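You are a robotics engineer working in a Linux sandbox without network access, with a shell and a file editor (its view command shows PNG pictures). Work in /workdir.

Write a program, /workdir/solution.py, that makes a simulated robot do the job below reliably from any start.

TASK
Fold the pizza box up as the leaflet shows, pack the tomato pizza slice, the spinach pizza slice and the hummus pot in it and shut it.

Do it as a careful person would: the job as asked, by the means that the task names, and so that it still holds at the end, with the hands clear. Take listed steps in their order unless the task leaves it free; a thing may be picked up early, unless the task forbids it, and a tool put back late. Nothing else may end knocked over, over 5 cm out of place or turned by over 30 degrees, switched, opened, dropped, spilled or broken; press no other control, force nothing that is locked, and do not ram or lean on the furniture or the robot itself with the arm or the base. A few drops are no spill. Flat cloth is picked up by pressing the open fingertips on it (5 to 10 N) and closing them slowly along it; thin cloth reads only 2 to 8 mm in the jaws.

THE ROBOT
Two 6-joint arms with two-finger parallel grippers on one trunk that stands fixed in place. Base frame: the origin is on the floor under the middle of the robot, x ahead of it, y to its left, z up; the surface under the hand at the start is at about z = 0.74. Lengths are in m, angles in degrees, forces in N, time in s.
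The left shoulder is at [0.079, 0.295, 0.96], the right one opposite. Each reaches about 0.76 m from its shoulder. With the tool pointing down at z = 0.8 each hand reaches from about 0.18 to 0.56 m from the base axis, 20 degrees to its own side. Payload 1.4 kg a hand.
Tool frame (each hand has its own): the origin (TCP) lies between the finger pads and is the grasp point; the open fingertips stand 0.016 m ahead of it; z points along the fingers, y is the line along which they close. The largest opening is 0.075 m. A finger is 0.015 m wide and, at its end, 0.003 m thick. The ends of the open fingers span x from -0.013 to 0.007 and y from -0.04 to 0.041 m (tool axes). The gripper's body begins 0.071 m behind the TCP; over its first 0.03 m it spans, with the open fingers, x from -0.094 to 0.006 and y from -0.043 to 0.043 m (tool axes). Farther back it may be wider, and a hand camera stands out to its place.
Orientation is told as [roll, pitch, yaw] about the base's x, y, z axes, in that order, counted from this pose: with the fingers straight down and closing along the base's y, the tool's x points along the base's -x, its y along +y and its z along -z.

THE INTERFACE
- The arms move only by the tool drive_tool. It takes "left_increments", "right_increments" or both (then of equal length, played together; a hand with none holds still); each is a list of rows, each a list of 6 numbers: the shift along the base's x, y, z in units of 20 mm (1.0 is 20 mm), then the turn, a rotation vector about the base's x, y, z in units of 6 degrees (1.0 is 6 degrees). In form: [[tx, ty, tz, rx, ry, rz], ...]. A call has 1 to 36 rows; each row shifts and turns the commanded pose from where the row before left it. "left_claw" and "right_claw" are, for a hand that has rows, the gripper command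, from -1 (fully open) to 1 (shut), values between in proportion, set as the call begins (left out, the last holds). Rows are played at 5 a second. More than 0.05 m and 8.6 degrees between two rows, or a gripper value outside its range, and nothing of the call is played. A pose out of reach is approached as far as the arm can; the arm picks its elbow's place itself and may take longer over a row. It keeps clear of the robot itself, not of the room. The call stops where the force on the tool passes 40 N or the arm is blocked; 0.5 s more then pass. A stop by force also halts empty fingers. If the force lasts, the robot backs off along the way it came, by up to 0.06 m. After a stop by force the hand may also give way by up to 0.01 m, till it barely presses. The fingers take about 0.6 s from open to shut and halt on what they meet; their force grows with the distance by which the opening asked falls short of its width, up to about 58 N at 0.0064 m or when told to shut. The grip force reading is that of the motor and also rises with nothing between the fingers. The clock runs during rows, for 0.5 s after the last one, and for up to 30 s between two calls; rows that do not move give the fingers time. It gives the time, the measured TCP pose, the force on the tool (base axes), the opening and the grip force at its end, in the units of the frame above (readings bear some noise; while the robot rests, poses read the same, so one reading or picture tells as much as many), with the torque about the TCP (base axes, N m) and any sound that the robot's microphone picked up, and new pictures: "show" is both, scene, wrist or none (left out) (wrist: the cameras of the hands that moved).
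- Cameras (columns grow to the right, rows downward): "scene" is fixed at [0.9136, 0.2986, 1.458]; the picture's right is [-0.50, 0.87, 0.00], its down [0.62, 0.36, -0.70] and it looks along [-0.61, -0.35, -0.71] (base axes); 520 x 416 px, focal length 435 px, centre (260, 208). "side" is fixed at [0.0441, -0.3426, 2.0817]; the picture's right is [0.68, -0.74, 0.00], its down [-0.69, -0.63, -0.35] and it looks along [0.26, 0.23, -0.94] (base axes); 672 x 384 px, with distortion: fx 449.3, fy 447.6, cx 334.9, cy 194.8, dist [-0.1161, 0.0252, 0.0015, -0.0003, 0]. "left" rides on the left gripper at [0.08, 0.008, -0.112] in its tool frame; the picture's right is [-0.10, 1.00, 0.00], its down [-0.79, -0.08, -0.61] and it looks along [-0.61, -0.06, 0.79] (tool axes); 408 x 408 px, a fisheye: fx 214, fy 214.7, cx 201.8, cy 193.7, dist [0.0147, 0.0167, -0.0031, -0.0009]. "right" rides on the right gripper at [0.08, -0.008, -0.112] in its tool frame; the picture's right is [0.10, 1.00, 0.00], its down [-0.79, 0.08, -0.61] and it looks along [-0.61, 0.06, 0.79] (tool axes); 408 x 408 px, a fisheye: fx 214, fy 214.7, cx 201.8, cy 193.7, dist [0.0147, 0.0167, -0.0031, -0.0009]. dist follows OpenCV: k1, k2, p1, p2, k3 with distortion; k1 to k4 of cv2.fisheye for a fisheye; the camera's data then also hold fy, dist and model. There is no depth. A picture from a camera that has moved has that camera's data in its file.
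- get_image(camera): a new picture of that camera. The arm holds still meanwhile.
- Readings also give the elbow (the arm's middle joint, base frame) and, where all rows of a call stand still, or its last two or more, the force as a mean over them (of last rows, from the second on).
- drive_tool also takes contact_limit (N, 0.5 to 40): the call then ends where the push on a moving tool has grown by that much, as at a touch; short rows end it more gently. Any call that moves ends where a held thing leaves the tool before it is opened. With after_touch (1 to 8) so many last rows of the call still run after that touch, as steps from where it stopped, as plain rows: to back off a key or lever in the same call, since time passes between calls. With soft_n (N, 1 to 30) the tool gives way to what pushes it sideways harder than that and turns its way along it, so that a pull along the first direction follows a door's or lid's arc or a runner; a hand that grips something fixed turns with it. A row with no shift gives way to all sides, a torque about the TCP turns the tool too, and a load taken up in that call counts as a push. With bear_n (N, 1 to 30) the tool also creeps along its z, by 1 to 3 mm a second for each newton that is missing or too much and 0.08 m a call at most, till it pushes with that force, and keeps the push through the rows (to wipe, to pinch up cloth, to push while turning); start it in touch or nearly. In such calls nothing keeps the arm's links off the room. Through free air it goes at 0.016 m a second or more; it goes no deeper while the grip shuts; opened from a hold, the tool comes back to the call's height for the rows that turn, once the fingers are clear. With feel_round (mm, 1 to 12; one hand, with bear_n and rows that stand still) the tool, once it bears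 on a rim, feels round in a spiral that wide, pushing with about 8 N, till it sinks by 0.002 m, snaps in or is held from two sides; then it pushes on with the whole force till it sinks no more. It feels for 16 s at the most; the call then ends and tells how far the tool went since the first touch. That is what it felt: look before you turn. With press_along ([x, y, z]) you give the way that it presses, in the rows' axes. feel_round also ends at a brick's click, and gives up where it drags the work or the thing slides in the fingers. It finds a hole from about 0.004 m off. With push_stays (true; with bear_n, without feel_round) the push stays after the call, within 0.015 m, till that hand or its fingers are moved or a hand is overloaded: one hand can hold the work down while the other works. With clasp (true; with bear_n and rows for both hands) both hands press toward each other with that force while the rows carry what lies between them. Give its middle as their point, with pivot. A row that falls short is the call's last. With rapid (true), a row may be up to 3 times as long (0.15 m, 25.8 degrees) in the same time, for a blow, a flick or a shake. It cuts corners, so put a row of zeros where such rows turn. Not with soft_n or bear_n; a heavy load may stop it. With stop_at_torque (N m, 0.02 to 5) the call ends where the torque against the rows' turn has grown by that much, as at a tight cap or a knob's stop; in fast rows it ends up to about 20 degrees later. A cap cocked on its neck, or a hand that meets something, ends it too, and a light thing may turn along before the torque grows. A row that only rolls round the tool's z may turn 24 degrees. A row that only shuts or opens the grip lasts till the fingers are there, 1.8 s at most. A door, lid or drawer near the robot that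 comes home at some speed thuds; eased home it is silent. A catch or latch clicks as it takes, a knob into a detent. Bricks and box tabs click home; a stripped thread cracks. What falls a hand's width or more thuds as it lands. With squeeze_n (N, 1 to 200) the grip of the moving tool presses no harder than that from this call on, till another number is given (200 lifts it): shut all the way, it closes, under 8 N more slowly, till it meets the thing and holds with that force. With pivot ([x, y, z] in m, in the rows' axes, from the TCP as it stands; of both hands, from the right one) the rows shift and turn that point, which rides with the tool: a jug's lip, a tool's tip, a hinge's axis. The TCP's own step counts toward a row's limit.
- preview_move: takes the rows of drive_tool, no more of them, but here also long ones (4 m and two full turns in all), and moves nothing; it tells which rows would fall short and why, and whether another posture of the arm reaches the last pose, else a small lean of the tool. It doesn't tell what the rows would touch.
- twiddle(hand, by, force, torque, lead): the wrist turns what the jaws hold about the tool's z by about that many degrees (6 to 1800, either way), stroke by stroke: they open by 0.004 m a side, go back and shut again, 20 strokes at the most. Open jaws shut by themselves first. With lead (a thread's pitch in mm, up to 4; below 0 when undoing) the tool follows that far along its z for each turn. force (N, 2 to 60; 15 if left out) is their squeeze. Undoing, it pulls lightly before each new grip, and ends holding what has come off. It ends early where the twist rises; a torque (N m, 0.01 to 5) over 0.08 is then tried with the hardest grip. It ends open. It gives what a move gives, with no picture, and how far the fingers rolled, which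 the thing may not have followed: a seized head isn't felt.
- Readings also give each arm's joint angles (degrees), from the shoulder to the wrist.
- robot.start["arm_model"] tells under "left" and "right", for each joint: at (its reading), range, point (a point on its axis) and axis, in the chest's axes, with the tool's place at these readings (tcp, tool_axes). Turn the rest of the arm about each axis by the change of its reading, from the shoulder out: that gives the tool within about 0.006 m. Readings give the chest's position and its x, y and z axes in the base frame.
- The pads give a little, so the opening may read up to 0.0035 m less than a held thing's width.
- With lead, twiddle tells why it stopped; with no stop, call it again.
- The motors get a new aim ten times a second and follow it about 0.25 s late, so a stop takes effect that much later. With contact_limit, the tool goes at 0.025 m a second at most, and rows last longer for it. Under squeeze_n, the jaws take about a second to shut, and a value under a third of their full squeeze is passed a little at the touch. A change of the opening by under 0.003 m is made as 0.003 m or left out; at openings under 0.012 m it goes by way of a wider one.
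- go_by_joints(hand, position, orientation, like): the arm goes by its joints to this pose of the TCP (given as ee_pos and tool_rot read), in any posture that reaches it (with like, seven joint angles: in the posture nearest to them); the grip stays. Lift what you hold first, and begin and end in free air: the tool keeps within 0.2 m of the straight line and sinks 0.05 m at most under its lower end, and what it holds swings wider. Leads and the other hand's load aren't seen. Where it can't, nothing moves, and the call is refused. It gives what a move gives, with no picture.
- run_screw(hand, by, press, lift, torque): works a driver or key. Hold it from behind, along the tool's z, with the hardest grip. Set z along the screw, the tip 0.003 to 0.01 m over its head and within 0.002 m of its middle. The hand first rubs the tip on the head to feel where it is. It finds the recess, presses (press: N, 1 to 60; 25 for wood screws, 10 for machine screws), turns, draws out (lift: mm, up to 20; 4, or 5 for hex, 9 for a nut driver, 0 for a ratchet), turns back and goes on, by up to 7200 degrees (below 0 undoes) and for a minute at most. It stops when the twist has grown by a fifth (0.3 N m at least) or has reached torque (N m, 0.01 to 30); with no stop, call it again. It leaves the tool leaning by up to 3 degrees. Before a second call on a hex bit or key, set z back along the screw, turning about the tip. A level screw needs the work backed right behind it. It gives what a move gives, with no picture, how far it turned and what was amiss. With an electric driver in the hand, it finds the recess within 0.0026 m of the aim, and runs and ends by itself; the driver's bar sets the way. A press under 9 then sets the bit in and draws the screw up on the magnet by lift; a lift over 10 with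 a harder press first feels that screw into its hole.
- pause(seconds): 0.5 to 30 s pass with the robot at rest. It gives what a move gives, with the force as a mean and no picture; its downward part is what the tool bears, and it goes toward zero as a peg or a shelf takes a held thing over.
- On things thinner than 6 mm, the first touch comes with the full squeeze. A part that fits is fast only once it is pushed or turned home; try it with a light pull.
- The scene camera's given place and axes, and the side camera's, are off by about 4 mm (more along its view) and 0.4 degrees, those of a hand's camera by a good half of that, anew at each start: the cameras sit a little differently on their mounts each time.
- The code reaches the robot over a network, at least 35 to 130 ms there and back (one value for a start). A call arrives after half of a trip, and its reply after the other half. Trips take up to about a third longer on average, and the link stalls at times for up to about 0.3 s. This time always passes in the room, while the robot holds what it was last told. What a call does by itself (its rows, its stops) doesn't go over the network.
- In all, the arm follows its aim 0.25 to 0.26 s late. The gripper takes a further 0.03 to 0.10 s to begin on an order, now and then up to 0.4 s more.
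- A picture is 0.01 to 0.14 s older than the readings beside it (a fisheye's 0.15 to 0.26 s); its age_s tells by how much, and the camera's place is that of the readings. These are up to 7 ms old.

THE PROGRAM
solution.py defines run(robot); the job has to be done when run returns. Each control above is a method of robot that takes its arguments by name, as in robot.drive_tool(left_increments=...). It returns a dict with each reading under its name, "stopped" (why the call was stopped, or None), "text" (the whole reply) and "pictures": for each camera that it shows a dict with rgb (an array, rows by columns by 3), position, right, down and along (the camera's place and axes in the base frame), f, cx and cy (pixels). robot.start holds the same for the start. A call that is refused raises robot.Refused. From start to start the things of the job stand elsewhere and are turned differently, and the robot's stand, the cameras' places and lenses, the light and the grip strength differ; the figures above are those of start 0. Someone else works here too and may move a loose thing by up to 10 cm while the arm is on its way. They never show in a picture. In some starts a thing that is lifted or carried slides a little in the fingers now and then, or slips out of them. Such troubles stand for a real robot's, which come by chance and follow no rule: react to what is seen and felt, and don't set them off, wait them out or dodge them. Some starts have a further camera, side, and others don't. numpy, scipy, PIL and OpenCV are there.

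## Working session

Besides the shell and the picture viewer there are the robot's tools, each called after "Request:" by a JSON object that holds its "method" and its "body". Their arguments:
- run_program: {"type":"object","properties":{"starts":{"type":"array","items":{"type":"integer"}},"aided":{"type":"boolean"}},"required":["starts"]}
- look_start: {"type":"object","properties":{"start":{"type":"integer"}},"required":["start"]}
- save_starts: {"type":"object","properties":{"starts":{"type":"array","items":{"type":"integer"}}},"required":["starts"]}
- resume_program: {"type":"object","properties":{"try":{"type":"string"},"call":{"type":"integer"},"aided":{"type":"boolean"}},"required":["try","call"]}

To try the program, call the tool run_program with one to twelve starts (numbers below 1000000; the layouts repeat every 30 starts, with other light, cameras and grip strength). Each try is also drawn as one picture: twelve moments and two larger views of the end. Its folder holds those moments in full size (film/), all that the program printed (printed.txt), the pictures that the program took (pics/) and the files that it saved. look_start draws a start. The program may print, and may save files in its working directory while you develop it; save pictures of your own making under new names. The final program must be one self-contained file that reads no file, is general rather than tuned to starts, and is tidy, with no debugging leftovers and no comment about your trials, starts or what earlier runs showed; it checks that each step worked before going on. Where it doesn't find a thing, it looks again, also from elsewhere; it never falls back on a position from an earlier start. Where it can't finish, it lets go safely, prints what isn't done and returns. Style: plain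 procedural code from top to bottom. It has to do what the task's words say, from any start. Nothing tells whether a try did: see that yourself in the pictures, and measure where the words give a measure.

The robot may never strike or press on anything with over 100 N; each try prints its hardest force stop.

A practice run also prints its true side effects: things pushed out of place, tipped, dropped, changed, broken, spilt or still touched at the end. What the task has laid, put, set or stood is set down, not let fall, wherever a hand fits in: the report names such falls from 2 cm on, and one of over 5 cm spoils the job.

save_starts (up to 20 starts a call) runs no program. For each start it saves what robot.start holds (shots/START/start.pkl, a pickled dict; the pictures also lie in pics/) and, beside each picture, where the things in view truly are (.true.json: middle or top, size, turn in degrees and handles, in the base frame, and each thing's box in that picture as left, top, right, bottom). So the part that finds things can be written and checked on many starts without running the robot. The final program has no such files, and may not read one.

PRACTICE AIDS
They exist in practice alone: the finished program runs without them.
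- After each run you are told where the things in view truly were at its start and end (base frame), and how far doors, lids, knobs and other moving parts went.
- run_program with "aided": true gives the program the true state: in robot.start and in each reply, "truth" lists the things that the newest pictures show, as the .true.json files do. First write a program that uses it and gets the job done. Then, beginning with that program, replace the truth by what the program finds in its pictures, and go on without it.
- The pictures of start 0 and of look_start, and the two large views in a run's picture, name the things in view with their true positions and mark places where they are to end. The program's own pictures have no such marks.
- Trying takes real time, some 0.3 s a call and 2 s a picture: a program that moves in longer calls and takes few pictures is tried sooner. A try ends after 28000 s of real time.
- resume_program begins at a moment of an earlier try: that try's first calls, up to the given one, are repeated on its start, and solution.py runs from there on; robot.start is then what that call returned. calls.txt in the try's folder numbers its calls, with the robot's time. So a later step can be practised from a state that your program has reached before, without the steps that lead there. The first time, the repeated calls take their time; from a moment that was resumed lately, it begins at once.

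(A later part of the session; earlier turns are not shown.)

```bash
cd /workdir && cat src/b_track.py
```

```text
from a_geom import *


# ---------------------------------------------------------------- fitting the box to pictures

def edge_samples(step=0.005):
    """Points along the blank's cut edges and creases: panel, panel beyond (-1: none), place, direction, outward."""
    rows, names = [], list(PANELS)
    for number, name in enumerate(names):
        outline = PANELS[name][3]
        for a, b in zip(outline, np.roll(outline, -1, 0)):
            length, along = np.linalg.norm(b - a), unit(b - a)
            out = np.array([along[1], -along[0]])
            count = int(length / step) if length > 0.008 else 0
            for point in a + (b - a) * (np.arange(count)[:, None] + 0.5) / max(count, 1):
                beyond = [k for k, other in enumerate(names) if inside(PANELS[other][3], point + out * 0.0005)]
                if not beyond or PANELS[names[beyond[0]]][0] == name:
                    rows.append([number, beyond[0] if beyond else -1, *point, MID, *along, 0, *out, 0])
    rows = np.array(rows)
    return rows[:, 0].astype(int), rows[:, 1].astype(int), rows[:, 2:5], rows[:, 5:8], rows[:, 8:11]


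def panel_bounds():
    """Each panel's outline as six half planes."""
    bounds = np.tile([0.0, 0.0, -1.0], (len(PANELS), 6, 1))
    for number, (_, _, _, outline) in enumerate(PANELS.values()):
        corners = outline if len(outline) <= 6 else outline[[0, 1, 2, -3, -2, -1]]
        for k, (a, b) in enumerate(zip(corners, np.roll(corners, -1, 0))):
            out = unit([b[1] - a[1], a[0] - b[0]])
            bounds[number, k] = [*out, -out @ a]
    return bounds


def chain(name):
    return [] if name == "floor" else chain(PANELS[name][0]) + [name]


EDGE_PANEL, EDGE_BEYOND, EDGE_POINT, EDGE_ALONG, EDGE_OUT = edge_samples()
EDGES = np.arange(len(EDGE_PANEL))
BOUNDS = panel_bounds()
MOVED_BY = np.array([[hinge in chain(name) for hinge in HINGES] for name in PANELS])


def edges_moved_by(names):
    return MOVED_BY[EDGE_PANEL][:, [HINGES.index(name) for name in names]].any(1)


def placed_panels(box, angles):
    return box @ np.array(list(panel_poses(angles).values()))


def panel_hits(panels, eye, points):
    """For each panel and each ray from the eye through a point: how far along it meets the panel (1 is at the point)."""
    start = np.einsum("pji,pj->pi", panels[:, :3, :3], eye - panels[:, :3, 3])
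    ray = (points - eye) @ panels[:, :3, :3]
    t = (np.where(start[:, 2] > MID, CARD, 0.0) - start[:, 2])[:, None] / (ray[..., 2] + 1e-12)
    spot = start[:, None, :2] + t[..., None] * ray[..., :2]
    within = (spot @ BOUNDS[:, :, :2].transpose(0, 2, 1) + BOUNDS[:, None, :, 2]).max(2) < 0
    return np.where(within & (t > 0), t, np.inf)


def dot(a, b):
    return (a * b).sum(-1, keepdims=True)


def edges_from(eye, panels, index):
    """The edge points in sight of an eye: numbers, places, directions, the way off the panel, which border on the table."""
    own, beyond = EDGE_PANEL[index], EDGE_BEYOND[index]
    crease = (beyond >= 0)[:, None]
    R, R2 = panels[own, :3, :3], panels[beyond, :3, :3]
    point, along, out, onward = (np.einsum("nij,nj->ni", M, v[index]) for M, v in
                                 ((R, EDGE_POINT), (R, EDGE_ALONG), (R, EDGE_OUT), (R2, EDGE_OUT)))
    point += panels[own, :3, 3]
    sight = eye - point
    face, face2 = R[:, :, 2] * np.sign(dot(sight, R[:, :, 2])), R2[:, :, 2] * np.sign(dot(sight, R2[:, :, 2]))
    aside = np.cross(along, sight)
    aside *= np.sign(dot(aside, out)) / (np.sqrt(dot(aside, aside)) + 1e-12)
    both_faces = crease & (dot(aside, onward) > 0)
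    near, far = (np.isinf(panel_hits(panels, eye, point + aside * d)).all(0) for d in (0.0025, 0.006))
    bare = near & far & ~both_faces[:, 0]
    cut = np.where(dot(sight, out) < 0, face, -face * bare[:, None])
    point += MID * np.where(both_faces, (face + face2) / np.maximum(1 + dot(face, face2), 1), np.where(crease, aside, cut))
    hits = panel_hits(panels, eye, point)
    hits[own, np.arange(len(own))] = hits[np.where(beyond < 0, own, beyond), np.arange(len(own))] = np.inf
    seen = (hits.min(0) > 1 - 0.002 / np.sqrt(dot(sight, sight))[:, 0]) & ((near == far) | both_faces[:, 0])
    return [a[seen] for a in (index, point, along, aside, bare)]


def visible_edges(view, panels, index):
    """The edge points within a picture: numbers, places, pixels, normals, weights, and which border on the table."""
    picture = view["picture"]
    index, point, along, aside, bare = edges_from(view["pose"][:3, 3], panels, index)
    local = apply(inverse(view["pose"]), np.stack([point, point + along * 0.001, point + aside * 0.001]))
    pixel, ahead, beside = project(picture, local)
    tangent = ahead - pixel
    length = np.sqrt(dot(tangent, tangent)) + 1e-9
    normal = tangent[:, ::-1] * [1, -1] / length
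    normal *= np.where(dot(normal, beside - pixel) < 0, -1, 1)
    seen = (pixel > 4).all(1) & (pixel < np.array(picture["rgb"].shape[1::-1]) - 5).all(1) & (local[0, :, 2] > 0.01)
    return [a[seen] for a in (index, point, pixel, normal, np.minimum(1.0, length[:, 0] * 1.5), bare)]


def make_view(picture, camera, centre, covariance):
    """A picture with its camera's pose, how unsure that is, and maps of brightness, brownness and what isn't the robot."""
    rgb = picture["rgb"].astype(np.float32)
    soft = cv2.GaussianBlur(rgb, (0, 0), 1.2) + 3
    low, high = np.percentile(soft[..., 2], [80, 97])
    white = np.median(soft[(soft[..., 2] >= low) & (soft[..., 2] <= high)], 0)
    shade = np.log(soft / white)
    brown = shade[..., 0] - shade[..., 2]
    dark = (shade[..., 0] < -2.2) | (shade[..., 0] < -0.85) & (brown < 0.05 - 0.3 * shade[..., 0])
    dark = cv2.morphologyEx(dark.astype(np.uint8), cv2.MORPH_OPEN, np.ones((3, 3), np.uint8))
    return {"picture": picture, "pose": camera, "centre": centre, "covariance": covariance, "shade": shade, "brown": brown,
            "light": np.log(cv2.GaussianBlur(0.4 * rgb[..., 1] + 0.6 * rgb[..., 2], (0, 0), 0.6) + 20),
            "free": 1 - cv2.dilate(dark, np.ones((3, 3), np.uint8)).astype(np.float32)}


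def edge_strength(view, pixel, normal, bare, reach):
    """How much of an edge there is at each half pixel across the edge points, and where that can be told."""
    steps = np.arange(-reach - 2, reach + 2.01, 0.5)
    line = pixel[:, None] + steps[None, :, None] * normal[:, None]
    along = 1.5 * normal[:, None, ::-1] * [1, -1]
    light = sum(sample(view["light"], line + k * along) for k in (-1, 0, 1)) / 3
    free = sample(view["free"], line) > 0.9
    free = free[:, :-8] & free[:, 8:] & free[:, 4:-4]
    step = light[:, 6:-2] - light[:, 2:-6]
    furrow = np.minimum(light[:, :-8], light[:, 8:]) - light[:, 4:-4]
    return np.where(bare[:, None], step / 0.16, np.maximum(np.abs(step), 2 * furrow) / 0.09) * free, free, steps[4:-4]


def edge_support(views, box, angles, index=EDGES, reach=1.0):
    """For each of these edge points, summed over the views: the weight with which it is found, and is to be seen."""
    found, due = np.zeros((2, len(EDGES)))
    panels = placed_panels(box, angles)
    for view in views:
        seen, _, pixel, normal, weight, bare = visible_edges(view, panels, index)
        if len(seen):
            strength, free, _ = edge_strength(view, pixel, normal, bare, reach)
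            weight = weight * free.all(1) * np.where(bare, 1.0, 0.6)
            found[seen] += weight * np.clip(strength.max(1) * 1.5 - 0.5, 0, 1)
            due[seen] += weight
    return found, due


def match_edges(view, panels, index, reach):
    """Look for the card's edge across each visible edge point."""
    index, point, pixel, normal, weight, bare = visible_edges(view, panels, index)
    keep = bare | (reach < 7)
    index, point, pixel, normal, weight, bare = (a[keep] for a in (index, point, pixel, normal, weight, bare))
    if len(index) == 0:
        return index, point, pixel, normal, weight
    strength, _, steps = edge_strength(view, pixel, normal, bare, reach)
    peak = (strength[:, 1:-1] >= np.maximum(strength[:, :-2], strength[:, 2:])) & (strength[:, :-2] * strength[:, 2:] > 0)
    j = 1 + np.argmax(peak * np.minimum(strength, 2.5)[:, 1:-1] * np.exp(-0.6 * (steps[1:-1] / reach) ** 2), 1)
    i = np.arange(len(j))
    a, b, c = strength[i, j - 1], strength[i, j], strength[i, j + 1]
    shift = steps[j] + 0.5 * np.clip(0.5 * (a - c) / (a - 2 * b + c - 1e-9), -1, 1)
    good = peak[i, j - 1] & (b > 0.6)
    local = np.einsum("nji,nj->ni", panels[EDGE_PANEL[index], :3, :3], point - panels[EDGE_PANEL[index], :3, 3])
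    return [a[good] for a in (index, local, pixel + shift[:, None] * normal, normal, weight * np.where(bare, 1.0, 0.4))]


def pixel_slopes(picture, back, point, normal):
    """The points' pixels, and how fast these move along the normals as the points move in space."""
    pixels = project(picture, apply(back, point + np.vstack([np.zeros(3), np.eye(3) * 1e-4])[:, None]))
    return pixels[0], dot(pixels[1:] - pixels[0], normal)[..., 0].T / 1e-4


def fit_box(views, box, angles, box_spread, angle_spread, reaches, index=EDGES):
    """Adjust the box's pose, its fold angles and the cameras' poses till the card's edges match the pictures."""
    size = 6 + len(HINGES)
    prior = np.zeros((size + 6 * len(views),) * 2)
    prior[:size, :size] = np.diag(np.r_[box_spread, [angle_spread[name] for name in HINGES]] ** -2.0)
    for k, view in enumerate(views):
        prior[size + 6 * k:size + 6 * k + 6, size + 6 * k:size + 6 * k + 6] = np.linalg.inv(view["covariance"])
    angles, moved = dict(angles), np.zeros(len(prior))
    for reach in reaches:
        matches = [match_edges(view, placed_panels(box, angles), index, reach) for view in views]
        for _ in range(3):
            panels = placed_panels(box, angles)
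            information, pull = prior.copy(), prior @ moved
            for k, (view, (seen, local, found, normal, weight)) in enumerate(zip(views, matches)):
                point = np.einsum("nij,nj->ni", panels[EDGE_PANEL[seen], :3, :3], local) + panels[EDGE_PANEL[seen], :3, 3]
                pixel, slope = pixel_slopes(view["picture"], inverse(view["pose"]), point, normal)
                J = np.zeros((len(seen), len(prior)))
                J[:, :3], J[:, 3:6] = slope, np.radians(np.cross(point - box[:3, 3], slope))
                moment = np.cross(point, slope)
                for j, name in enumerate(HINGES):
                    axis, crease = panels[j + 1, :3, :3] @ PANELS[name][2], apply(panels[j + 1], PANELS[name][1])
                    J[:, 6 + j] = np.radians(moment @ axis + slope @ np.cross(crease, axis)) * MOVED_BY[EDGE_PANEL[seen], j]
                J[:, size + 6 * k:size + 6 * k + 6] = -np.c_[slope, np.radians(np.cross(point - view["centre"], slope))]
                error = dot(pixel - found, normal)[:, 0]
                weight = 0.3 * weight / (max(0.6, reach / 5) ** 2 + error ** 2)
                information += J.T @ (J * weight[:, None])
                pull += J.T @ (weight * error)
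            step = -np.linalg.solve(information, pull)
            moved += step
            box = pose(step[:3]) @ about(box[:3, 3], step[3:6]) @ box
            for j, name in enumerate(HINGES):
                angles[name] += step[6 + j]
            for view, d in zip(views, step[size:].reshape(-1, 6)):
                view["pose"] = pose(d[:3]) @ about(view["centre"], d[3:]) @ view["pose"]
    return box, angles, np.sqrt(np.diag(np.linalg.inv(information)))


def scan_angles(views, box, tries, index, reach):
    """How well the pictures bear out each of these sets of angles."""
    supports = [edge_support(views, box, angles, index, reach) for angles in tries]
    return np.array([found.sum() - 0.45 * due.sum() for found, due in supports])


def seen_at(view, image, points):
    return sample(image, project(view["picture"], apply(inverse(view["pose"]), points)))


def best_places(score, T, reach, step, spins, count=1):
    """Try a pose shifted over a square grid and turned about its z; score(places, axes) rates the tries."""
    shifts = np.arange(-np.round(reach / step), np.round(reach / step) + 1) * step
    places = apply(T, np.stack(np.meshgrid(shifts, shifts, [0.0]), -1).reshape(-1, 3))
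    axes = [T[:3, :3] @ turn([0, 0, spin]) for spin in spins]
    scores, found = np.array([score(places[:, None], R) for R in axes]), []
    for _ in range(count):
        j, k = np.unravel_index(scores.argmax(), scores.shape)
        found.append((scores[j, k], pose(places[k], axes[j])))
        scores[max(0, j - 2):j + 3, np.linalg.norm(places - places[k], axis=1) < 2.5 * step] = -np.inf
    return found


def search_box(views, box, angles, reach, spin):
    """The place on the table, within a reach and a turn of this one, where the box's outline best parts card from table."""
    probes = []
    for view in views:
        _, point, _, aside, bare = edges_from(view["pose"][:3, 3], placed_panels(box, angles), EDGES[::3])
        out = aside[bare] @ box[:3, :3] * [1, 1, 0]
        card = np.clip((view["brown"] - 0.14) / 0.16, 0, 1)
        probes.append((view, apply(inverse(box), point[bare]), out / (np.sqrt(dot(out, out)) + 1e-9),
                       card * view["free"], (1 - card) * view["free"]))

    def scorer(gap):
        return lambda places, R: sum((seen_at(view, card, places + (point - gap * out) @ R.T)
                                      * seen_at(view, table, places + (point + gap * out) @ R.T)).sum(1)
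                                     for view, point, out, card, table in probes)

    rough = best_places(scorer(0.015), box, reach, 0.02, np.arange(-spin, spin + 1, 7.5), 5)
    return max((best_places(scorer(0.007), T, 0.018, 0.006, np.arange(-8, 9, 2))[0] for _, T in rough), key=lambda p: p[0])[1]


FINGER_OUTLINE = [
    [(8.3, -39.1, 11.3), (7.7, -44.0, -14.0), (8.1, -52.3, -34.8), (7.9, -59.2, -51.3), (8.1, -59.2, -69.3)],
    [(-35.2, -37.4, -32.9), (-16.0, -36.4, -4.7), (6.2, -35.8, 12.0)],
    [(1.3, 36.6, 17.0), (-24.2, 37.1, -9.3), (-45.9, 37.4, -42.2)],
    [(8.0, 60.6, -58.7), (7.6, 60.0, -52.4), (8.6, 50.9, -34.3), (8.4, 43.0, -14.5), (7.8, 39.2, 10.3)],
    [(3.2, -5.5, -61.5), (2.5, -25.8, -61.0)], [(2.3, 18.3, -71.8), (2.2, -1.1, -71.8)]]


def fit_mount(picture, mount, mirror):
    """Where a hand's camera truly sits on the tool, from the outline of the open fingers (mm, of the right hand)."""
    pieces = np.array([pair for line in FINGER_OUTLINE for pair in zip(line, line[1:])]) * [1, mirror, 1] / 1000
    span = pieces[:, 1] - pieces[:, 0]
    point = (pieces[:, :1] + span[:, None] * np.linspace(0.1, 0.9, 7)[:, None]).reshape(-1, 3)
    along = np.repeat(span, 7, 0) * 0.02 * mirror
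    red = cv2.GaussianBlur(picture["rgb"][..., 0].astype(np.float32), (0, 0), 0.7)
    prior, moved = np.diag(np.repeat([0.002, 0.25], 3) ** -2.0), np.zeros(6)
    for reach in (12, 7, 4, 2.5, 2):
        pixel, ahead = project(picture, apply(inverse(mount), np.stack([point, point + along])))
        normal = (ahead - pixel)[:, ::-1] * [-1, 1] / np.linalg.norm(ahead - pixel, axis=1)[:, None]
        steps = np.arange(-reach - 1, reach + 1.01, 0.25)
        line = sample(red, pixel[:, None] + steps[None, :, None] * normal[:, None])
        rise = (line[:, 8:] - line[:, :-8]) * (line[:, :-8] < 90)
        error, slope = steps[4:-4][rise.argmax(1)], pixel_slopes(picture, inverse(mount), point, normal)[1]
        J, step = -np.c_[slope, np.radians(np.cross(point - mount[:3, 3], slope))], np.zeros(6)
        for _ in range(4):
            weight = 0.5 * (rise.max(1) > 25) / ((reach / 6) ** 2 + (error - J @ step) ** 2)
            step = np.linalg.solve(J.T @ (J * weight[:, None]) + prior, J.T @ (weight * error) - prior @ moved)
        moved += step
        mount = pose(step[:3]) @ about(mount[:3, 3], step[3:]) @ mount
    return mount, np.mean((rise.max(1) > 25) & (np.abs(error - J @ step) < 0.6))


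# ---------------------------------------------------------------- finding the food
# A piece's frame has its origin in the middle of its top; a slice has its crust at +y.

TOMATO, SPINACH, POT = "tomato pizza slice", "spinach pizza slice", "hummus pot"
FOOD_SIZE = {TOMATO: mm(48, 104, 16), SPINACH: mm(48, 104, 16), POT: mm(52, 52, 21)}
RING = np.array([[cosd(a), sind(a), 0] for a in range(0, 360, 15)])


def ramp(value, low, high):
    return np.clip((value - low) / (high - low), 0, 1)


def slice_scorer(view, name, gap):
    """Rates places by how well a rectangle of topping, of this slice's colour, ends at its border."""
    red, yellow = view["shade"][..., 0] - view["shade"][..., 1], view["shade"][..., 1] - view["shade"][..., 2]
    sauce = ramp(red, 0.42, 0.58) * ramp(red - yellow, -0.15, 0.05) if name == TOMATO else ramp(-red, -0.04, 0.08) * ramp(yellow, 0.2, 0.35)
    topping = np.maximum(sauce, ramp(-red, -0.24, -0.14) * ramp(yellow, 0.3, 0.42))
    rim = [(s * 21.5, y, 0, s, 0, 0) for s in (-1, 1) for y in np.linspace(-44, 32, 10)]
    rim = np.array(rim + [(x, y, 0, 0, s, 0) for s, y in ((-1, -50), (1, 39)) for x in np.linspace(-15, 15, 5)])
    within, beyond = (rim[:, :3] / 1000 + s * gap * rim[:, 3:] for s in (-1, 1))
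    middle = np.array([(x, y, 0) for x in (-12, 0, 12) for y in np.linspace(-42, 32, 9)]) / 1000
    crust = np.array([(x, 45.5, 0) for x in (-14, 0, 14)]) / 1000
    bread, cheese = ramp(view["brown"], 0.45, 0.65), ramp(-red, -0.42, -0.28) * ramp(yellow, 0.3, 0.42)

    def score(places, R):
        def at(image, points):
            return seen_at(view, image, places + points @ R.T)
        border = (at(topping, within) * (1 - at(topping, beyond))).mean(1)
        colours = ramp(at(sauce, middle).mean(1), 0.03, 0.25) * ramp(at(cheese, middle).mean(1), -0.05, 0.08)
        return (0.85 * border + 0.15 * at(bread, crust).mean(1)) * colours
    return score


def pot_scorer(view, name, gap):
    """Rates places by how well a cream disc, brighter than what is round it and with a word on it, shows there."""
    bright = view["shade"][..., :2].mean(2)
    yellow = view["shade"][..., 1] - view["shade"][..., 2]
    cream = ramp(bright, -0.4, -0.2) * ramp(-view["brown"], -0.5, -0.36) * (0.3 + 0.7 * ramp(yellow, 0.02, 0.1))
    within, beyond, word = RING * (0.026 - gap), RING * (0.026 + gap), np.vstack([RING[::3] * 0.004, RING[::2] * 0.009])

    def score(places, R):
        def at(image, points):
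            return seen_at(view, image, places + points @ R.T)
        lid = at(bright, within)
        rim = ramp(lid - at(bright, beyond) + np.maximum(0, at(yellow, within) - at(yellow, beyond)), 0.0, 0.2)
        middle = at(bright, word).mean(1)
        darker = ramp(np.median(lid, 1) - middle, -0.02, 0.05) * ramp(middle, -0.9, -0.6)
        return (rim * at(cream, within)).mean(1) * (0.3 + 0.7 * darker)
    return score


def search_food(views, name, T, reach, spin):
    """The best place for a piece of food within a reach and a turn of this one, and how well it shows there (0 to 1 a view)."""
    def scorer(gap):
        scores = [(pot_scorer if name == POT else slice_scorer)(view, name, gap) for view in views]
        return lambda places, R: sum(score(places, R) for score in scores)

    def spins(most, step):
        return [0] if name == POT else np.arange(-most, most + 0.1, step)

    fine = scorer(0.004)
    rough = best_places(scorer(0.007), T, reach, 0.008, spins(spin, 15), 4)
    score, T = max((best_places(fine, T, 0.008, 0.002, spins(9, 3))[0] for _, T in rough), key=lambda p: p[0])
    return best_places(scorer(0.002), T, 0.003, 0.00075, spins(3, 1))[0][1], score
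```

```bash
cd /workdir && cat src/d_see.py src/e_place.py src/h_main.py
```

```text
from c_arm import *


# ---------------------------------------------------------------- looking

JOINT_DOUBT = np.array([0.3, 0.5, 0.5, 0.8, 0.8, 0.8])     # degrees by which a joint's offset may change between looks
CELLS = np.stack(np.meshgrid(np.arange(0.15, 0.8, 0.01), np.arange(0.06, 0.5, 0.01), TABLE + np.arange(0.005, 0.1, 0.015), indexing="ij"), -1)


def view_of(camera, picture, doubt=1.0):
    if camera in HANDS:
        T, J = forward(camera, true_joints(camera))
        J = J * np.repeat([np.pi / 180, 1], 3)[:, None] * JOINT_DOUBT * doubt
        view = make_view(picture, T @ world[camera]["mount"], T[:3, 3], J @ J.T + np.diag(np.repeat([0.001, 0.1], 3)) ** 2)
        return dict(view, camera=camera, joints=true_joints(camera))
    T = world["cameras"].get(camera, camera_pose(picture))
    spread = [0.001, 0.06] if camera in world["cameras"] else [0.004, 0.35]
    return dict(make_view(picture, T, T[:3, 3], np.diag(np.repeat(spread, 3)) ** 2), camera=camera)


def take_view(camera, doubt=1.0):
    return view_of(camera, world["robot"].get_image(camera=camera)["pictures"][camera], doubt)


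def adopt(view):
    """Keep what a fit has shown about a camera's place: for a hand, as offsets of its joints."""
    if view["camera"] in HANDS:
        arm = world[view["camera"]]
        arm["offset"] = arm["offset"] + solve(view["camera"], view["pose"] @ inverse(arm["mount"]), view["joints"])[0] - view["joints"]
    else:
        world["cameras"].setdefault(view["camera"], view["pose"])


def level(T):
    return pose([*T[:2, 3], TABLE], turn([0, 0, heading(T)]))


def heading(T):
    return np.degrees(np.arctan2(T[1, 0], T[0, 0]))


def expect(name, angle, doubt):
    """Note the angle that a crease should have now, for the next look to check."""
    world["angles"][name], world["doubts"][name], world["play"][name] = float(angle), doubt, 2.0


def best_angles(views, box, angles, name):
    """Try all angles of a crease that is in doubt; the front wall's go together with the bend above it."""
    index = EDGES[edges_moved_by([name])]
    if name == "front":
        tries = [{"front": wall, "top": bend / 2, "inner": bend / 2} for wall in np.arange(0, 100, 3.0) for bend in np.arange(0, 190, 6.0)]
        scores = 2 * scan_angles(views, box, [{**angles, **one} for one in tries], index[::2], 3.0)
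    else:
        tries = [{name: angle} for angle in np.arange(-60 if "ear" in name else 0, 150, 2.0)]
        scores = scan_angles(views, box, [{**angles, **one} for one in tries], index, 1.5)
        scores = np.convolve(np.pad(scores, 1, "edge"), [0.25, 0.5, 0.25], "valid")
    surprise = np.array([sum((one[key] - world["angles"][key]) ** 2 for key in one) for one in tries]) / world["doubts"][name] ** 2
    return tries[np.argmax(scores - np.minimum(4, surprise / 2))]


def fit_state(views, box, shift):
    """The box's pose and angles that fit the views best, and the share of its edges that are found with them."""
    angles, doubts = dict(world["angles"]), world["doubts"]
    box_spread = [shift, shift, 0.0002, 0.1, 0.1, shift * 300]
    sure = EDGES[~edges_moved_by(doubts)]
    box, angles, _ = fit_box(views, box, angles, box_spread, world["play"], (14, 9, 6, 4), sure)
    scanned = [name for name in HINGES if name in doubts and name not in ("top", "inner")]
    for name in scanned * min(len(scanned), 2):
        angles.update(best_angles(views, box, angles, name))
    box, angles, _ = fit_box(views, box, angles, box_spread, {**world["play"], **dict.fromkeys(doubts, 6.0)}, (4, 3, 2))
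    found, due = edge_support(views, box, angles)
    return box, angles, found.sum() / (due.sum() + 10)


def look(*cameras, shift=0.002):
    """Take pictures and bring up to date where the box and the hands are; search if the box is not where it was."""
    views = [take_view(camera) for camera in cameras]
    given = [view["pose"] for view in views]
    box, angles, share = fit_state(views, world["box"], shift)
    if share < 0.56:
        others = [dict(view, pose=T) for view, T in zip(views, given)]
        others += [take_view(camera) for camera in world["cameras"] if camera not in cameras]
        again = fit_state(others, search_box(others, world["box"], world["angles"], 0.14, 30), 0.01)
        if again[2] > share:
            views, (box, angles, share) = others, again
    world["share"] = share
    if share < 0.45:
        raise Halted("the box was not seen")
    moved = np.linalg.norm(box[:2, 3] - world["box"][:2, 3])
    world.update(box=level(box), angles=angles, doubts={})
    for view in views:
        adopt(view)
    if moved > 0.03 + shift:
        raise Halted("the box has been moved")
    return views


def calibrate_mount(hand, reply):
    """Measure a hand camera's place from a picture of its open fingers, and keep the clearest result."""
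    arm, picture = world[hand], reply["pictures"][hand]
    given = inverse(read_pose(reply, hand)) @ camera_pose(picture)
    mount, share = fit_mount(picture, given, 1 if hand == "right" else -1)
    if share > arm.get("mount share", -1):
        arm["mount"], arm["mount share"] = mount if share > 0.5 else given, share


def over_table(x, y, z, tilt=0, yaw=0):
    return pose([x, y, z], turn([0, 0, yaw]) @ facing(tilt=tilt))


def find_blank():
    """Find the flat blank with all cameras, and with it where each camera truly is. Gives the views."""
    for x, y in ((0.29, 0.0), (0.25, 0.12), (0.33, -0.06)):
        move("right", over_table(x, -0.24 - y / 2, 0.97, 10), jaws=WIDEST, step=0.035)
        move("left", over_table(x, 0.13 + y, 0.97, 10), jaws=WIDEST, step=0.035)
        world["cameras"] = {}
        fixed = [take_view(camera) for camera in world["robot"].start["pictures"] if camera not in HANDS]
        box = search_box(fixed, pose([0.44, -0.12, TABLE]), world["angles"], 0.28, 180)
        views = list(fixed)
        for hand in HANDS:
            reply = dict(world["reply"], **world["robot"].get_image(camera=hand))
            calibrate_mount(hand, reply)
            view = view_of(hand, reply["pictures"][hand], 3.0)
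            view["pose"] = box @ inverse(search_box([view], box, world["angles"], 0.06, 8)) @ view["pose"]
            fit_box([view], box, world["angles"], [1e-4] * 3 + [0.01] * 3, world["play"], (14, 9, 6, 4))
            views.append(view)
        box, _, share = fit_state(views, box, 0.02)
        if share > 0.6:
            world["box"] = level(box)
            for view in views:
                adopt(view)
            return views
    raise NotDone("the box's blank was not found")


def table_end(views, axis, places, across):
    """Where along x or y, among these places, the pale table begins."""
    points = np.full((len(places), len(across), 3), TABLE)
    points[..., axis], points[..., 1 - axis] = places[:, None], across
    step, score = np.eye(3)[axis] * 0.008, 0
    for view in views:
        pale = 1 - ramp(view["brown"], 0.15, 0.3)
        score = score + (seen_at(view, pale * view["free"], points + step) * seen_at(view, 1 - pale, points - step)).mean(1)
    score = np.convolve(score, [1, 2, 3, 2, 1], "same") / 9
    return places[score.argmax()] if score.max() > 0.25 else places[0]


def box_points(box):
    """Points along the edges of the box as it is folded now, if it stood at this place."""
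    panels = placed_panels(box, world["angles"])[EDGE_PANEL[::2]]
    return np.einsum("nij,nj->ni", panels[:, :3, :3], EDGE_POINT[::2]) + panels[:, :3, 3]


def food_corners(name, T, margin=0.0):
    size = FOOD_SIZE[name]
    rim = RING * (size[0] / 2 + margin) if name == POT else np.sign(RING[3::6]) * (size / 2 + margin)
    return apply(T, np.vstack([rim, rim - [0, 0, size[2]]]))


def carve(view):
    """Strike out of the map of other things all cells through which a view shows the table, the blank or the food."""
    shapes = [apply(T, np.c_[outline, np.zeros(len(outline))])
              for T, (_, _, _, outline) in zip(placed_panels(world["box"], world["angles"]), PANELS.values())]
    known = np.zeros(view["brown"].shape, np.uint8)
    for shape in shapes + [food_corners(name, T, 0.008) for name, T in world["food"].items()]:
        rim = np.linspace(shape, np.roll(shape, 1, 0), 6).reshape(-1, 3)
        pixels = project(view["picture"], apply(inverse(view["pose"]), rim))
        cv2.fillConvexPoly(known, cv2.convexHull(pixels.round().astype(np.int32)), 1)
    clear = view["free"] * np.maximum(cv2.dilate(known, np.ones((5, 5), np.uint8)), view["brown"] < 0.27)
    world["taken"] &= seen_at(view, clear.astype(np.float32), CELLS) < 0.5


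def obstacles(without=None):
    """A search tree of points on the other things that stand on the table, and on the food."""
    taken = np.logical_or.accumulate(world["taken"][..., ::-1], 2)[..., ::-1] & world["taken"][..., :1]
    points = [CELLS[cv2.morphologyEx(taken.astype(np.uint8), cv2.MORPH_OPEN, np.ones((2, 2), np.uint8), anchor=(0, 0)) > 0], [[0, 0, 0]]]
    for name, T in world["food"].items():
        if name != without:
            corners = food_corners(name, T)
            rim = np.linspace(corners, np.roll(corners.reshape(2, -1, 3), 1, 1).reshape(-1, 3), 2 if name == POT else 20).reshape(-1, 3)
            points += [rim, (rim + T[:3, 3]) / 2]
    return cKDTree(np.vstack(points))


def find_food(name, views, near=None):
    """Search the table, or the neighbourhood of a place, for a piece of food. Gives whether it showed clearly."""
    height = TABLE + FOOD_SIZE[name][2]
    T, score = search_food(views, name, pose([0.5, 0.12, height]) if near is None else level(near) @ pose([0, 0, height - TABLE]),
                           0.34 if near is None else 0.13, 180)
    if score > 0.55:
        world["food"][name] = T
    return score > 0.55


def survey():
    """Find the blank, the food, the table's ends and what else stands on it."""
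    world.update(angles=dict.fromkeys(HINGES, 0.0), play=dict.fromkeys(HINGES, 0.2), doubts={}, food={}, box=np.eye(4))
    for hand in HANDS:
        calibrate_mount(hand, world["robot"].start)
    views = find_blank()
    for x, y, tilt, yaw in ((0.36, 0.33, 20, -10), (0.47, 0.12, 28, -10)):
        move("left", over_table(x, y, 0.98, tilt, yaw), step=0.035)
        views += look("left")[:1]
    for name in FOOD_SIZE:
        find_food(name, [view for view in views if view["camera"] != "right"])
    world["near edge"] = table_end(views, 0, np.arange(0.08, 0.45, 0.002), np.arange(-0.45, 0.3, 0.01))
    world["wall"] = table_end(views, 1, np.arange(-0.8, -0.3, 0.002), world["near edge"] + np.arange(0.02, 0.35, 0.01))
    world["far limit"] = box_points(world["box"])[:, 0].max() + 0.03
    world["taken"] = CELLS[..., 0] > world["near edge"] + 0.015
    for view in views:
        if view["camera"] in HANDS:
            carve(view)
    return views
from d_see import *


# ---------------------------------------------------------------- holding the box and sliding it to where it can be worked on

TRUNK = 0.187                                          # m: the least x for any part of a hand; more when it bears down
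FOLLOWS = 0.8                                          # the share of a drag under the fingertips that the blank goes along


def press_down(hand, u, v, axes, press, jaws=0):
    """Set the fingertips on a flat part of the box and bear down on it."""
    approach(hand, spot((u, v, 95), axes), jaws=jaws, squeeze_n=200)
    look(hand)
    move(hand, spot((u, v, 15), axes))
    settle(hand, spot((u, v, 15), axes), 2)
    move(hand, spot((u, v, 4.5), axes), step=0.004, push=(0, 0, 0))
    follow(hand, [spot((u, v, 4.5), axes)] * 4, (0, 0, -press / 2))
    brace(hand, (0, 0, -press))
    if np.linalg.norm(where(hand) - (u, v, 4)) > 20:
        raise Halted("the hand did not come down on the box")


def brace(hand, force):
    lean_on(hand, wrench(true_pose(hand), TIP, force))


def let_up(hand, height=100):
    T = true_pose(hand)
    follow(hand, [T] * 4 + [raised(T, 3), raised(T, 8)])
    move(hand, lifted(T, height))


def park(hand, **options):
    goal = over_table(0.3, 0.25 if hand == "left" else -0.28, 0.98, 15)
    if np.linalg.norm(true_pose(hand)[:3, 3] - goal[:3, 3]) > 0.02:
        approach(hand, goal, 225 if world["angles"]["back"] > 20 else 130, **options)


def hand_points(jaws):
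    """Points on the outside of a hand, in the tool's frame."""
    side = np.array([(7, jaws / 2 + 3, 16), (7, jaws / 2 + 24, -55), (7, 43, -100), (-94, 43, -100), (-94, 43, -65), (-8, jaws / 2 + 3, 16)])
    points = np.vstack([*np.linspace(side, np.roll(side, 1, 0), 6, endpoint=False), (92, 20, -100), (92, 20, -125), (-44, 40, -170), (-44, 45, -220)])
    return np.vstack([points, points * [1, -1, 1]]) / 1000


def clearance(things, points):
    """How many mm these points keep from the other things and from the wall."""
    return 1000 * min(things.query(points, distance_upper_bound=0.05)[0].min(), 0.05, points[:, 1].min() - world["wall"])


# For each stage: the best place for the box (x, y, heading), a point of it that the table has to bear,
# and the hands' hardest poses there (hand, fingertips, yaw, lean, tilt, jaws).
STATIONS = {
    "start": ((0.38, -0.135, 8), (-92, 0), [
        ("right", (-114, 0, 0), 90, 0, 0, 50), ("right", (-110, 0, 20), 90, 0, -42, 50), ("right", (-112, -35, 5), 90, 28, 0, 75),
        ("left", (0, 60, 3), 0, -35, 12, 0), ("left", (0, 60, 95), 0, -35, 12, 0)]),
    "sides": ((0.38, -0.135, 8), (-60, 50), [
        ("right", (121, 0, 0), 90, 0, 0, 62), ("right", (121, 0, 95), 90, 0, 0, 62),
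        ("right", (0, 166, 0), 0, 0, 0, 62), ("right", (0, 166, 95), 0, 0, 0, 62),
        ("right", (118, -35, 5), 90, 28, 0, 75), ("right", (-91, 0, 30), 90, 0, 0, 40), ("left", (-45, 50, 3), 0, -35, 0, 0)]),
    "ears": ((0.38, -0.135, 8), (-50, 0), [
        ("right", (88, 122, 31), -75, 0, 0, 50), ("right", (88, 122, 100), -75, 0, 0, 50), ("right", (100, -122, 100), 90, 0, 0, 50),
        ("right", (-92, -111, 31), -90, 0, 0, 50), ("right", (-100, 111, 100), 100, 0, 0, 50), ("right", (77, 36, 31), 72, 0, 0, 0),
        ("left", (55, 172, 3), 0, -42, 0, 0)]),
    "front": ((0.38, -0.135, 8), (-45, 80), [
        ("left", (-10, 197, 2), 0, -30, 0, 0), ("left", (-10, 131, 4), 0, 12, 15, 0), ("left", (-10, 104, 35), 0, -40, 15, 75),
        ("left", (-10, 68, 25), 0, 0, 15, 36), ("left", (-10, 78, 100), 0, 0, 15, 36), ("left", (-10, 110, 105), 0, 5, 15, 36),
        ("left", (0, 78, 90), -90, -8, 0, 60), ("right", (-10, -35, 3), 0, 17, 0, 0)]),
    "lid": ((0.38, -0.05, 6), (-87, -220), [
        ("right", (112, -220, 0), 90, 0, 0, 54), ("right", (112, -220, 95), 90, 0, 0, 54), ("right", (-105, -220, 18), 90, 0, -42, 42),
        ("right", (-107, -220, 0), 90, 0, 0, 42),
        ("right", (0, -309, 0), 0, 0, 0, 75), ("right", (-100, -187, 5), 90, 12, 0, 75), ("right", (-54, -304, 80), 0, 15, 30, 66),
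        ("right", (-20, -57, 215), 0, -22, 30, 0), ("right", (-20, -210, 160), 0, -52, 30, 0),
        ("left", (0, -58, 3), 0, -20, 8, 0), ("left", (0, -58, 95), 0, -20, 8, 0), ("left", (0, -10, 3), 0, -27, 8, 0)]),
    "shut": ((0.38, -0.05, 6), (-70, 0), [
        ("right", (0, -272, 205), 0, 15, 0, 0), ("right", (0, -246, 87), 0, 26, 0, 0), ("right", (0, -138, 90), 0, 45, 0, 75),
        ("right", (0, -38, 48), 0, 10, 0, 75), ("left", (0, 110, 38), 0, -33, 8, 0), ("left", (0, 70, 70), 0, -20, 8, 0)]),
}


def station_cost(stage, box, things, enough):
    """How ill a place for the box suits a stage: too near to things, the wall or the table's edge, or out of reach."""
    _, borne, poses = STATIONS[stage]
    edges, now = box_points(box), box_points(world["box"])
    short = [10 - clearance(things, edges), 1000 * (edges[:, 0].max() - world["far limit"]),
             12 - 1000 * (apply(box, mm(*borne, 0))[0] - world["near edge"]),
             min(6, clearance(things, now)) - clearance(things, np.vstack([box_points(T) for T in between(world["box"], box, 0.02, 6)]))]
    cost = (np.maximum(0, short) ** 2).sum() / 2
    for hand, point, yaw, lean, tilt, jaws in poses:
        if cost < enough:
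            T = spot(point, facing(yaw, lean, tilt), frame=box)
            points = apply(T, hand_points(jaws))
            cost += max(0, 10 - clearance(things, points), 1000 * (TRUNK - points[points[:, 2] < 0.88, 0].min(initial=1)) + 30 * (point[2] < 4)) ** 2 / 2
            cost += min(100, max(0, 4 - joint_room(hand, T)) ** 2)
    return cost


def choose_station(stage):
    """The place for the box that suits a stage best; where it stands, unless another is clearly better."""
    best, things, scale = STATIONS[stage][0], obstacles(), (0.025, 0.035, 7)
    spins = np.arange(-6, 5) * 4.0 if wall_stands() else heading(world["box"]) - best[2]
    steps = np.stack(np.meshgrid(np.arange(-6, 10) * 0.01, np.arange(-12, 10) * 0.0125, spins), -1).reshape(-1, 3)
    chosen = world["box"]
    steps = np.vstack([steps, np.r_[chosen[:2, 3], heading(chosen)] - best])
    costs = ((steps / scale)[:, :2 + wall_stands()] ** 2).sum(1)
    least = 0.8 * costs[-1] + station_cost(stage, chosen, things, np.inf) - 3
    for k in np.argsort(costs):
        if costs[k] < least:
            x, y, angle = best + steps[k]
            box = pose([x, y, TABLE], turn([0, 0, angle]))
            cost = costs[k] + station_cost(stage, box, things, least - costs[k])
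            if cost < least:
                chosen, least = box, cost
    return chosen


def wall_stands():
    return world["angles"]["near side"] > 70


def carry_box(goal):
    """Pinch the near side wall and take the box to another place."""
    def at(z):
        return spot((-91.5 - 36 * cosd(world["angles"]["near side"]), 0, z), facing(90))

    approach("right", at(90), jaws=40, squeeze_n=200)
    look("right")
    move("right", at(31), step=0.01)
    settle("right", at(30), 2)
    follow("right", [at(30)] * 5, jaws=0, squeeze_n=40)
    grip = inverse(world["box"]) @ true_pose("right")
    try:
        follow("right", [T @ grip for T in between(world["box"], goal, 0.008, 2.5)])
        settle("right", goal @ grip, 2)
    finally:
        world["box"] = level(true_pose("right") @ inverse(grip))
    stay("right", 3, jaws=40, squeeze_n=200)
    move("right", lifted(true_pose("right"), 110))
    look("right", shift=0.008)


def slide_blank(goal):
    """Slide the flat blank along under the fingertips; it follows them only in part, and does not turn."""
    press_down("right", -20, -25, facing(0, 0, 12), 8)
    T, way = true_pose("right"), (goal - world["box"])[:3, 3]
    follow("right", between(T, pose(way / FOLLOWS) @ T, 0.003), 3.3 * unit(way) @ world["box"][:3, :3] - [0, 0, 8], fade=1)
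    world["box"] = level(pose((true_pose("right") - T)[:3, 3] * FOLLOWS) @ world["box"])
    let_up("right", 130)
    look("right", shift=0.005 + 0.3 * np.linalg.norm(way))


def place_box(stage):
    for _ in range(4):
        goal = choose_station(stage)
        if np.linalg.norm(pose_error(goal, world["box"]) * [1, 1, 1, 0.2, 0.2, 0.2]) < 0.008:
            break
        park("left")
        (carry_box if wall_stands() else slide_blank)(goal)
from f_fold import *


# ---------------------------------------------------------------- the job

def clear_hands():
    """Let go of the box, and take both hands up and away."""
    for hand in HANDS:
        stay(hand, 4, jaws=opening(hand) + 12 if opening(hand) > 1 else None, squeeze_n=200)
    for hand in sorted(HANDS, key=lambda hand: -true_pose(hand)[2, 3]):
        if where(hand)[2] < 200:
            move(hand, true_pose(hand) @ pose([0, 0, -0.04]))
        park(hand)
    for hand in HANDS:
        if world[hand]["adrift"]:
            restart_command(hand)


def look_all_round():
    """See how the box stands, from one place after another."""
    for x, y in ((0.3, 0.12), (0.36, 0.04), (0.26, 0.2)):
        move("left", over_table(x, y, 0.98, 15), jaws=WIDEST, step=0.03)
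        try:
            look("left", "right", *world["cameras"], shift=0.15)
            return
        except Halted:
            pass
    raise NotDone("the box was lost from sight")


def until_done(step, failure, tries=4):
    """A step does what is still missing of it, and tells whether it is then seen to be done."""
    for _ in range(tries):
        try:
            if step():
                return
        except Halted:
            clear_hands()
            look_all_round()
    raise NotDone(failure)
```

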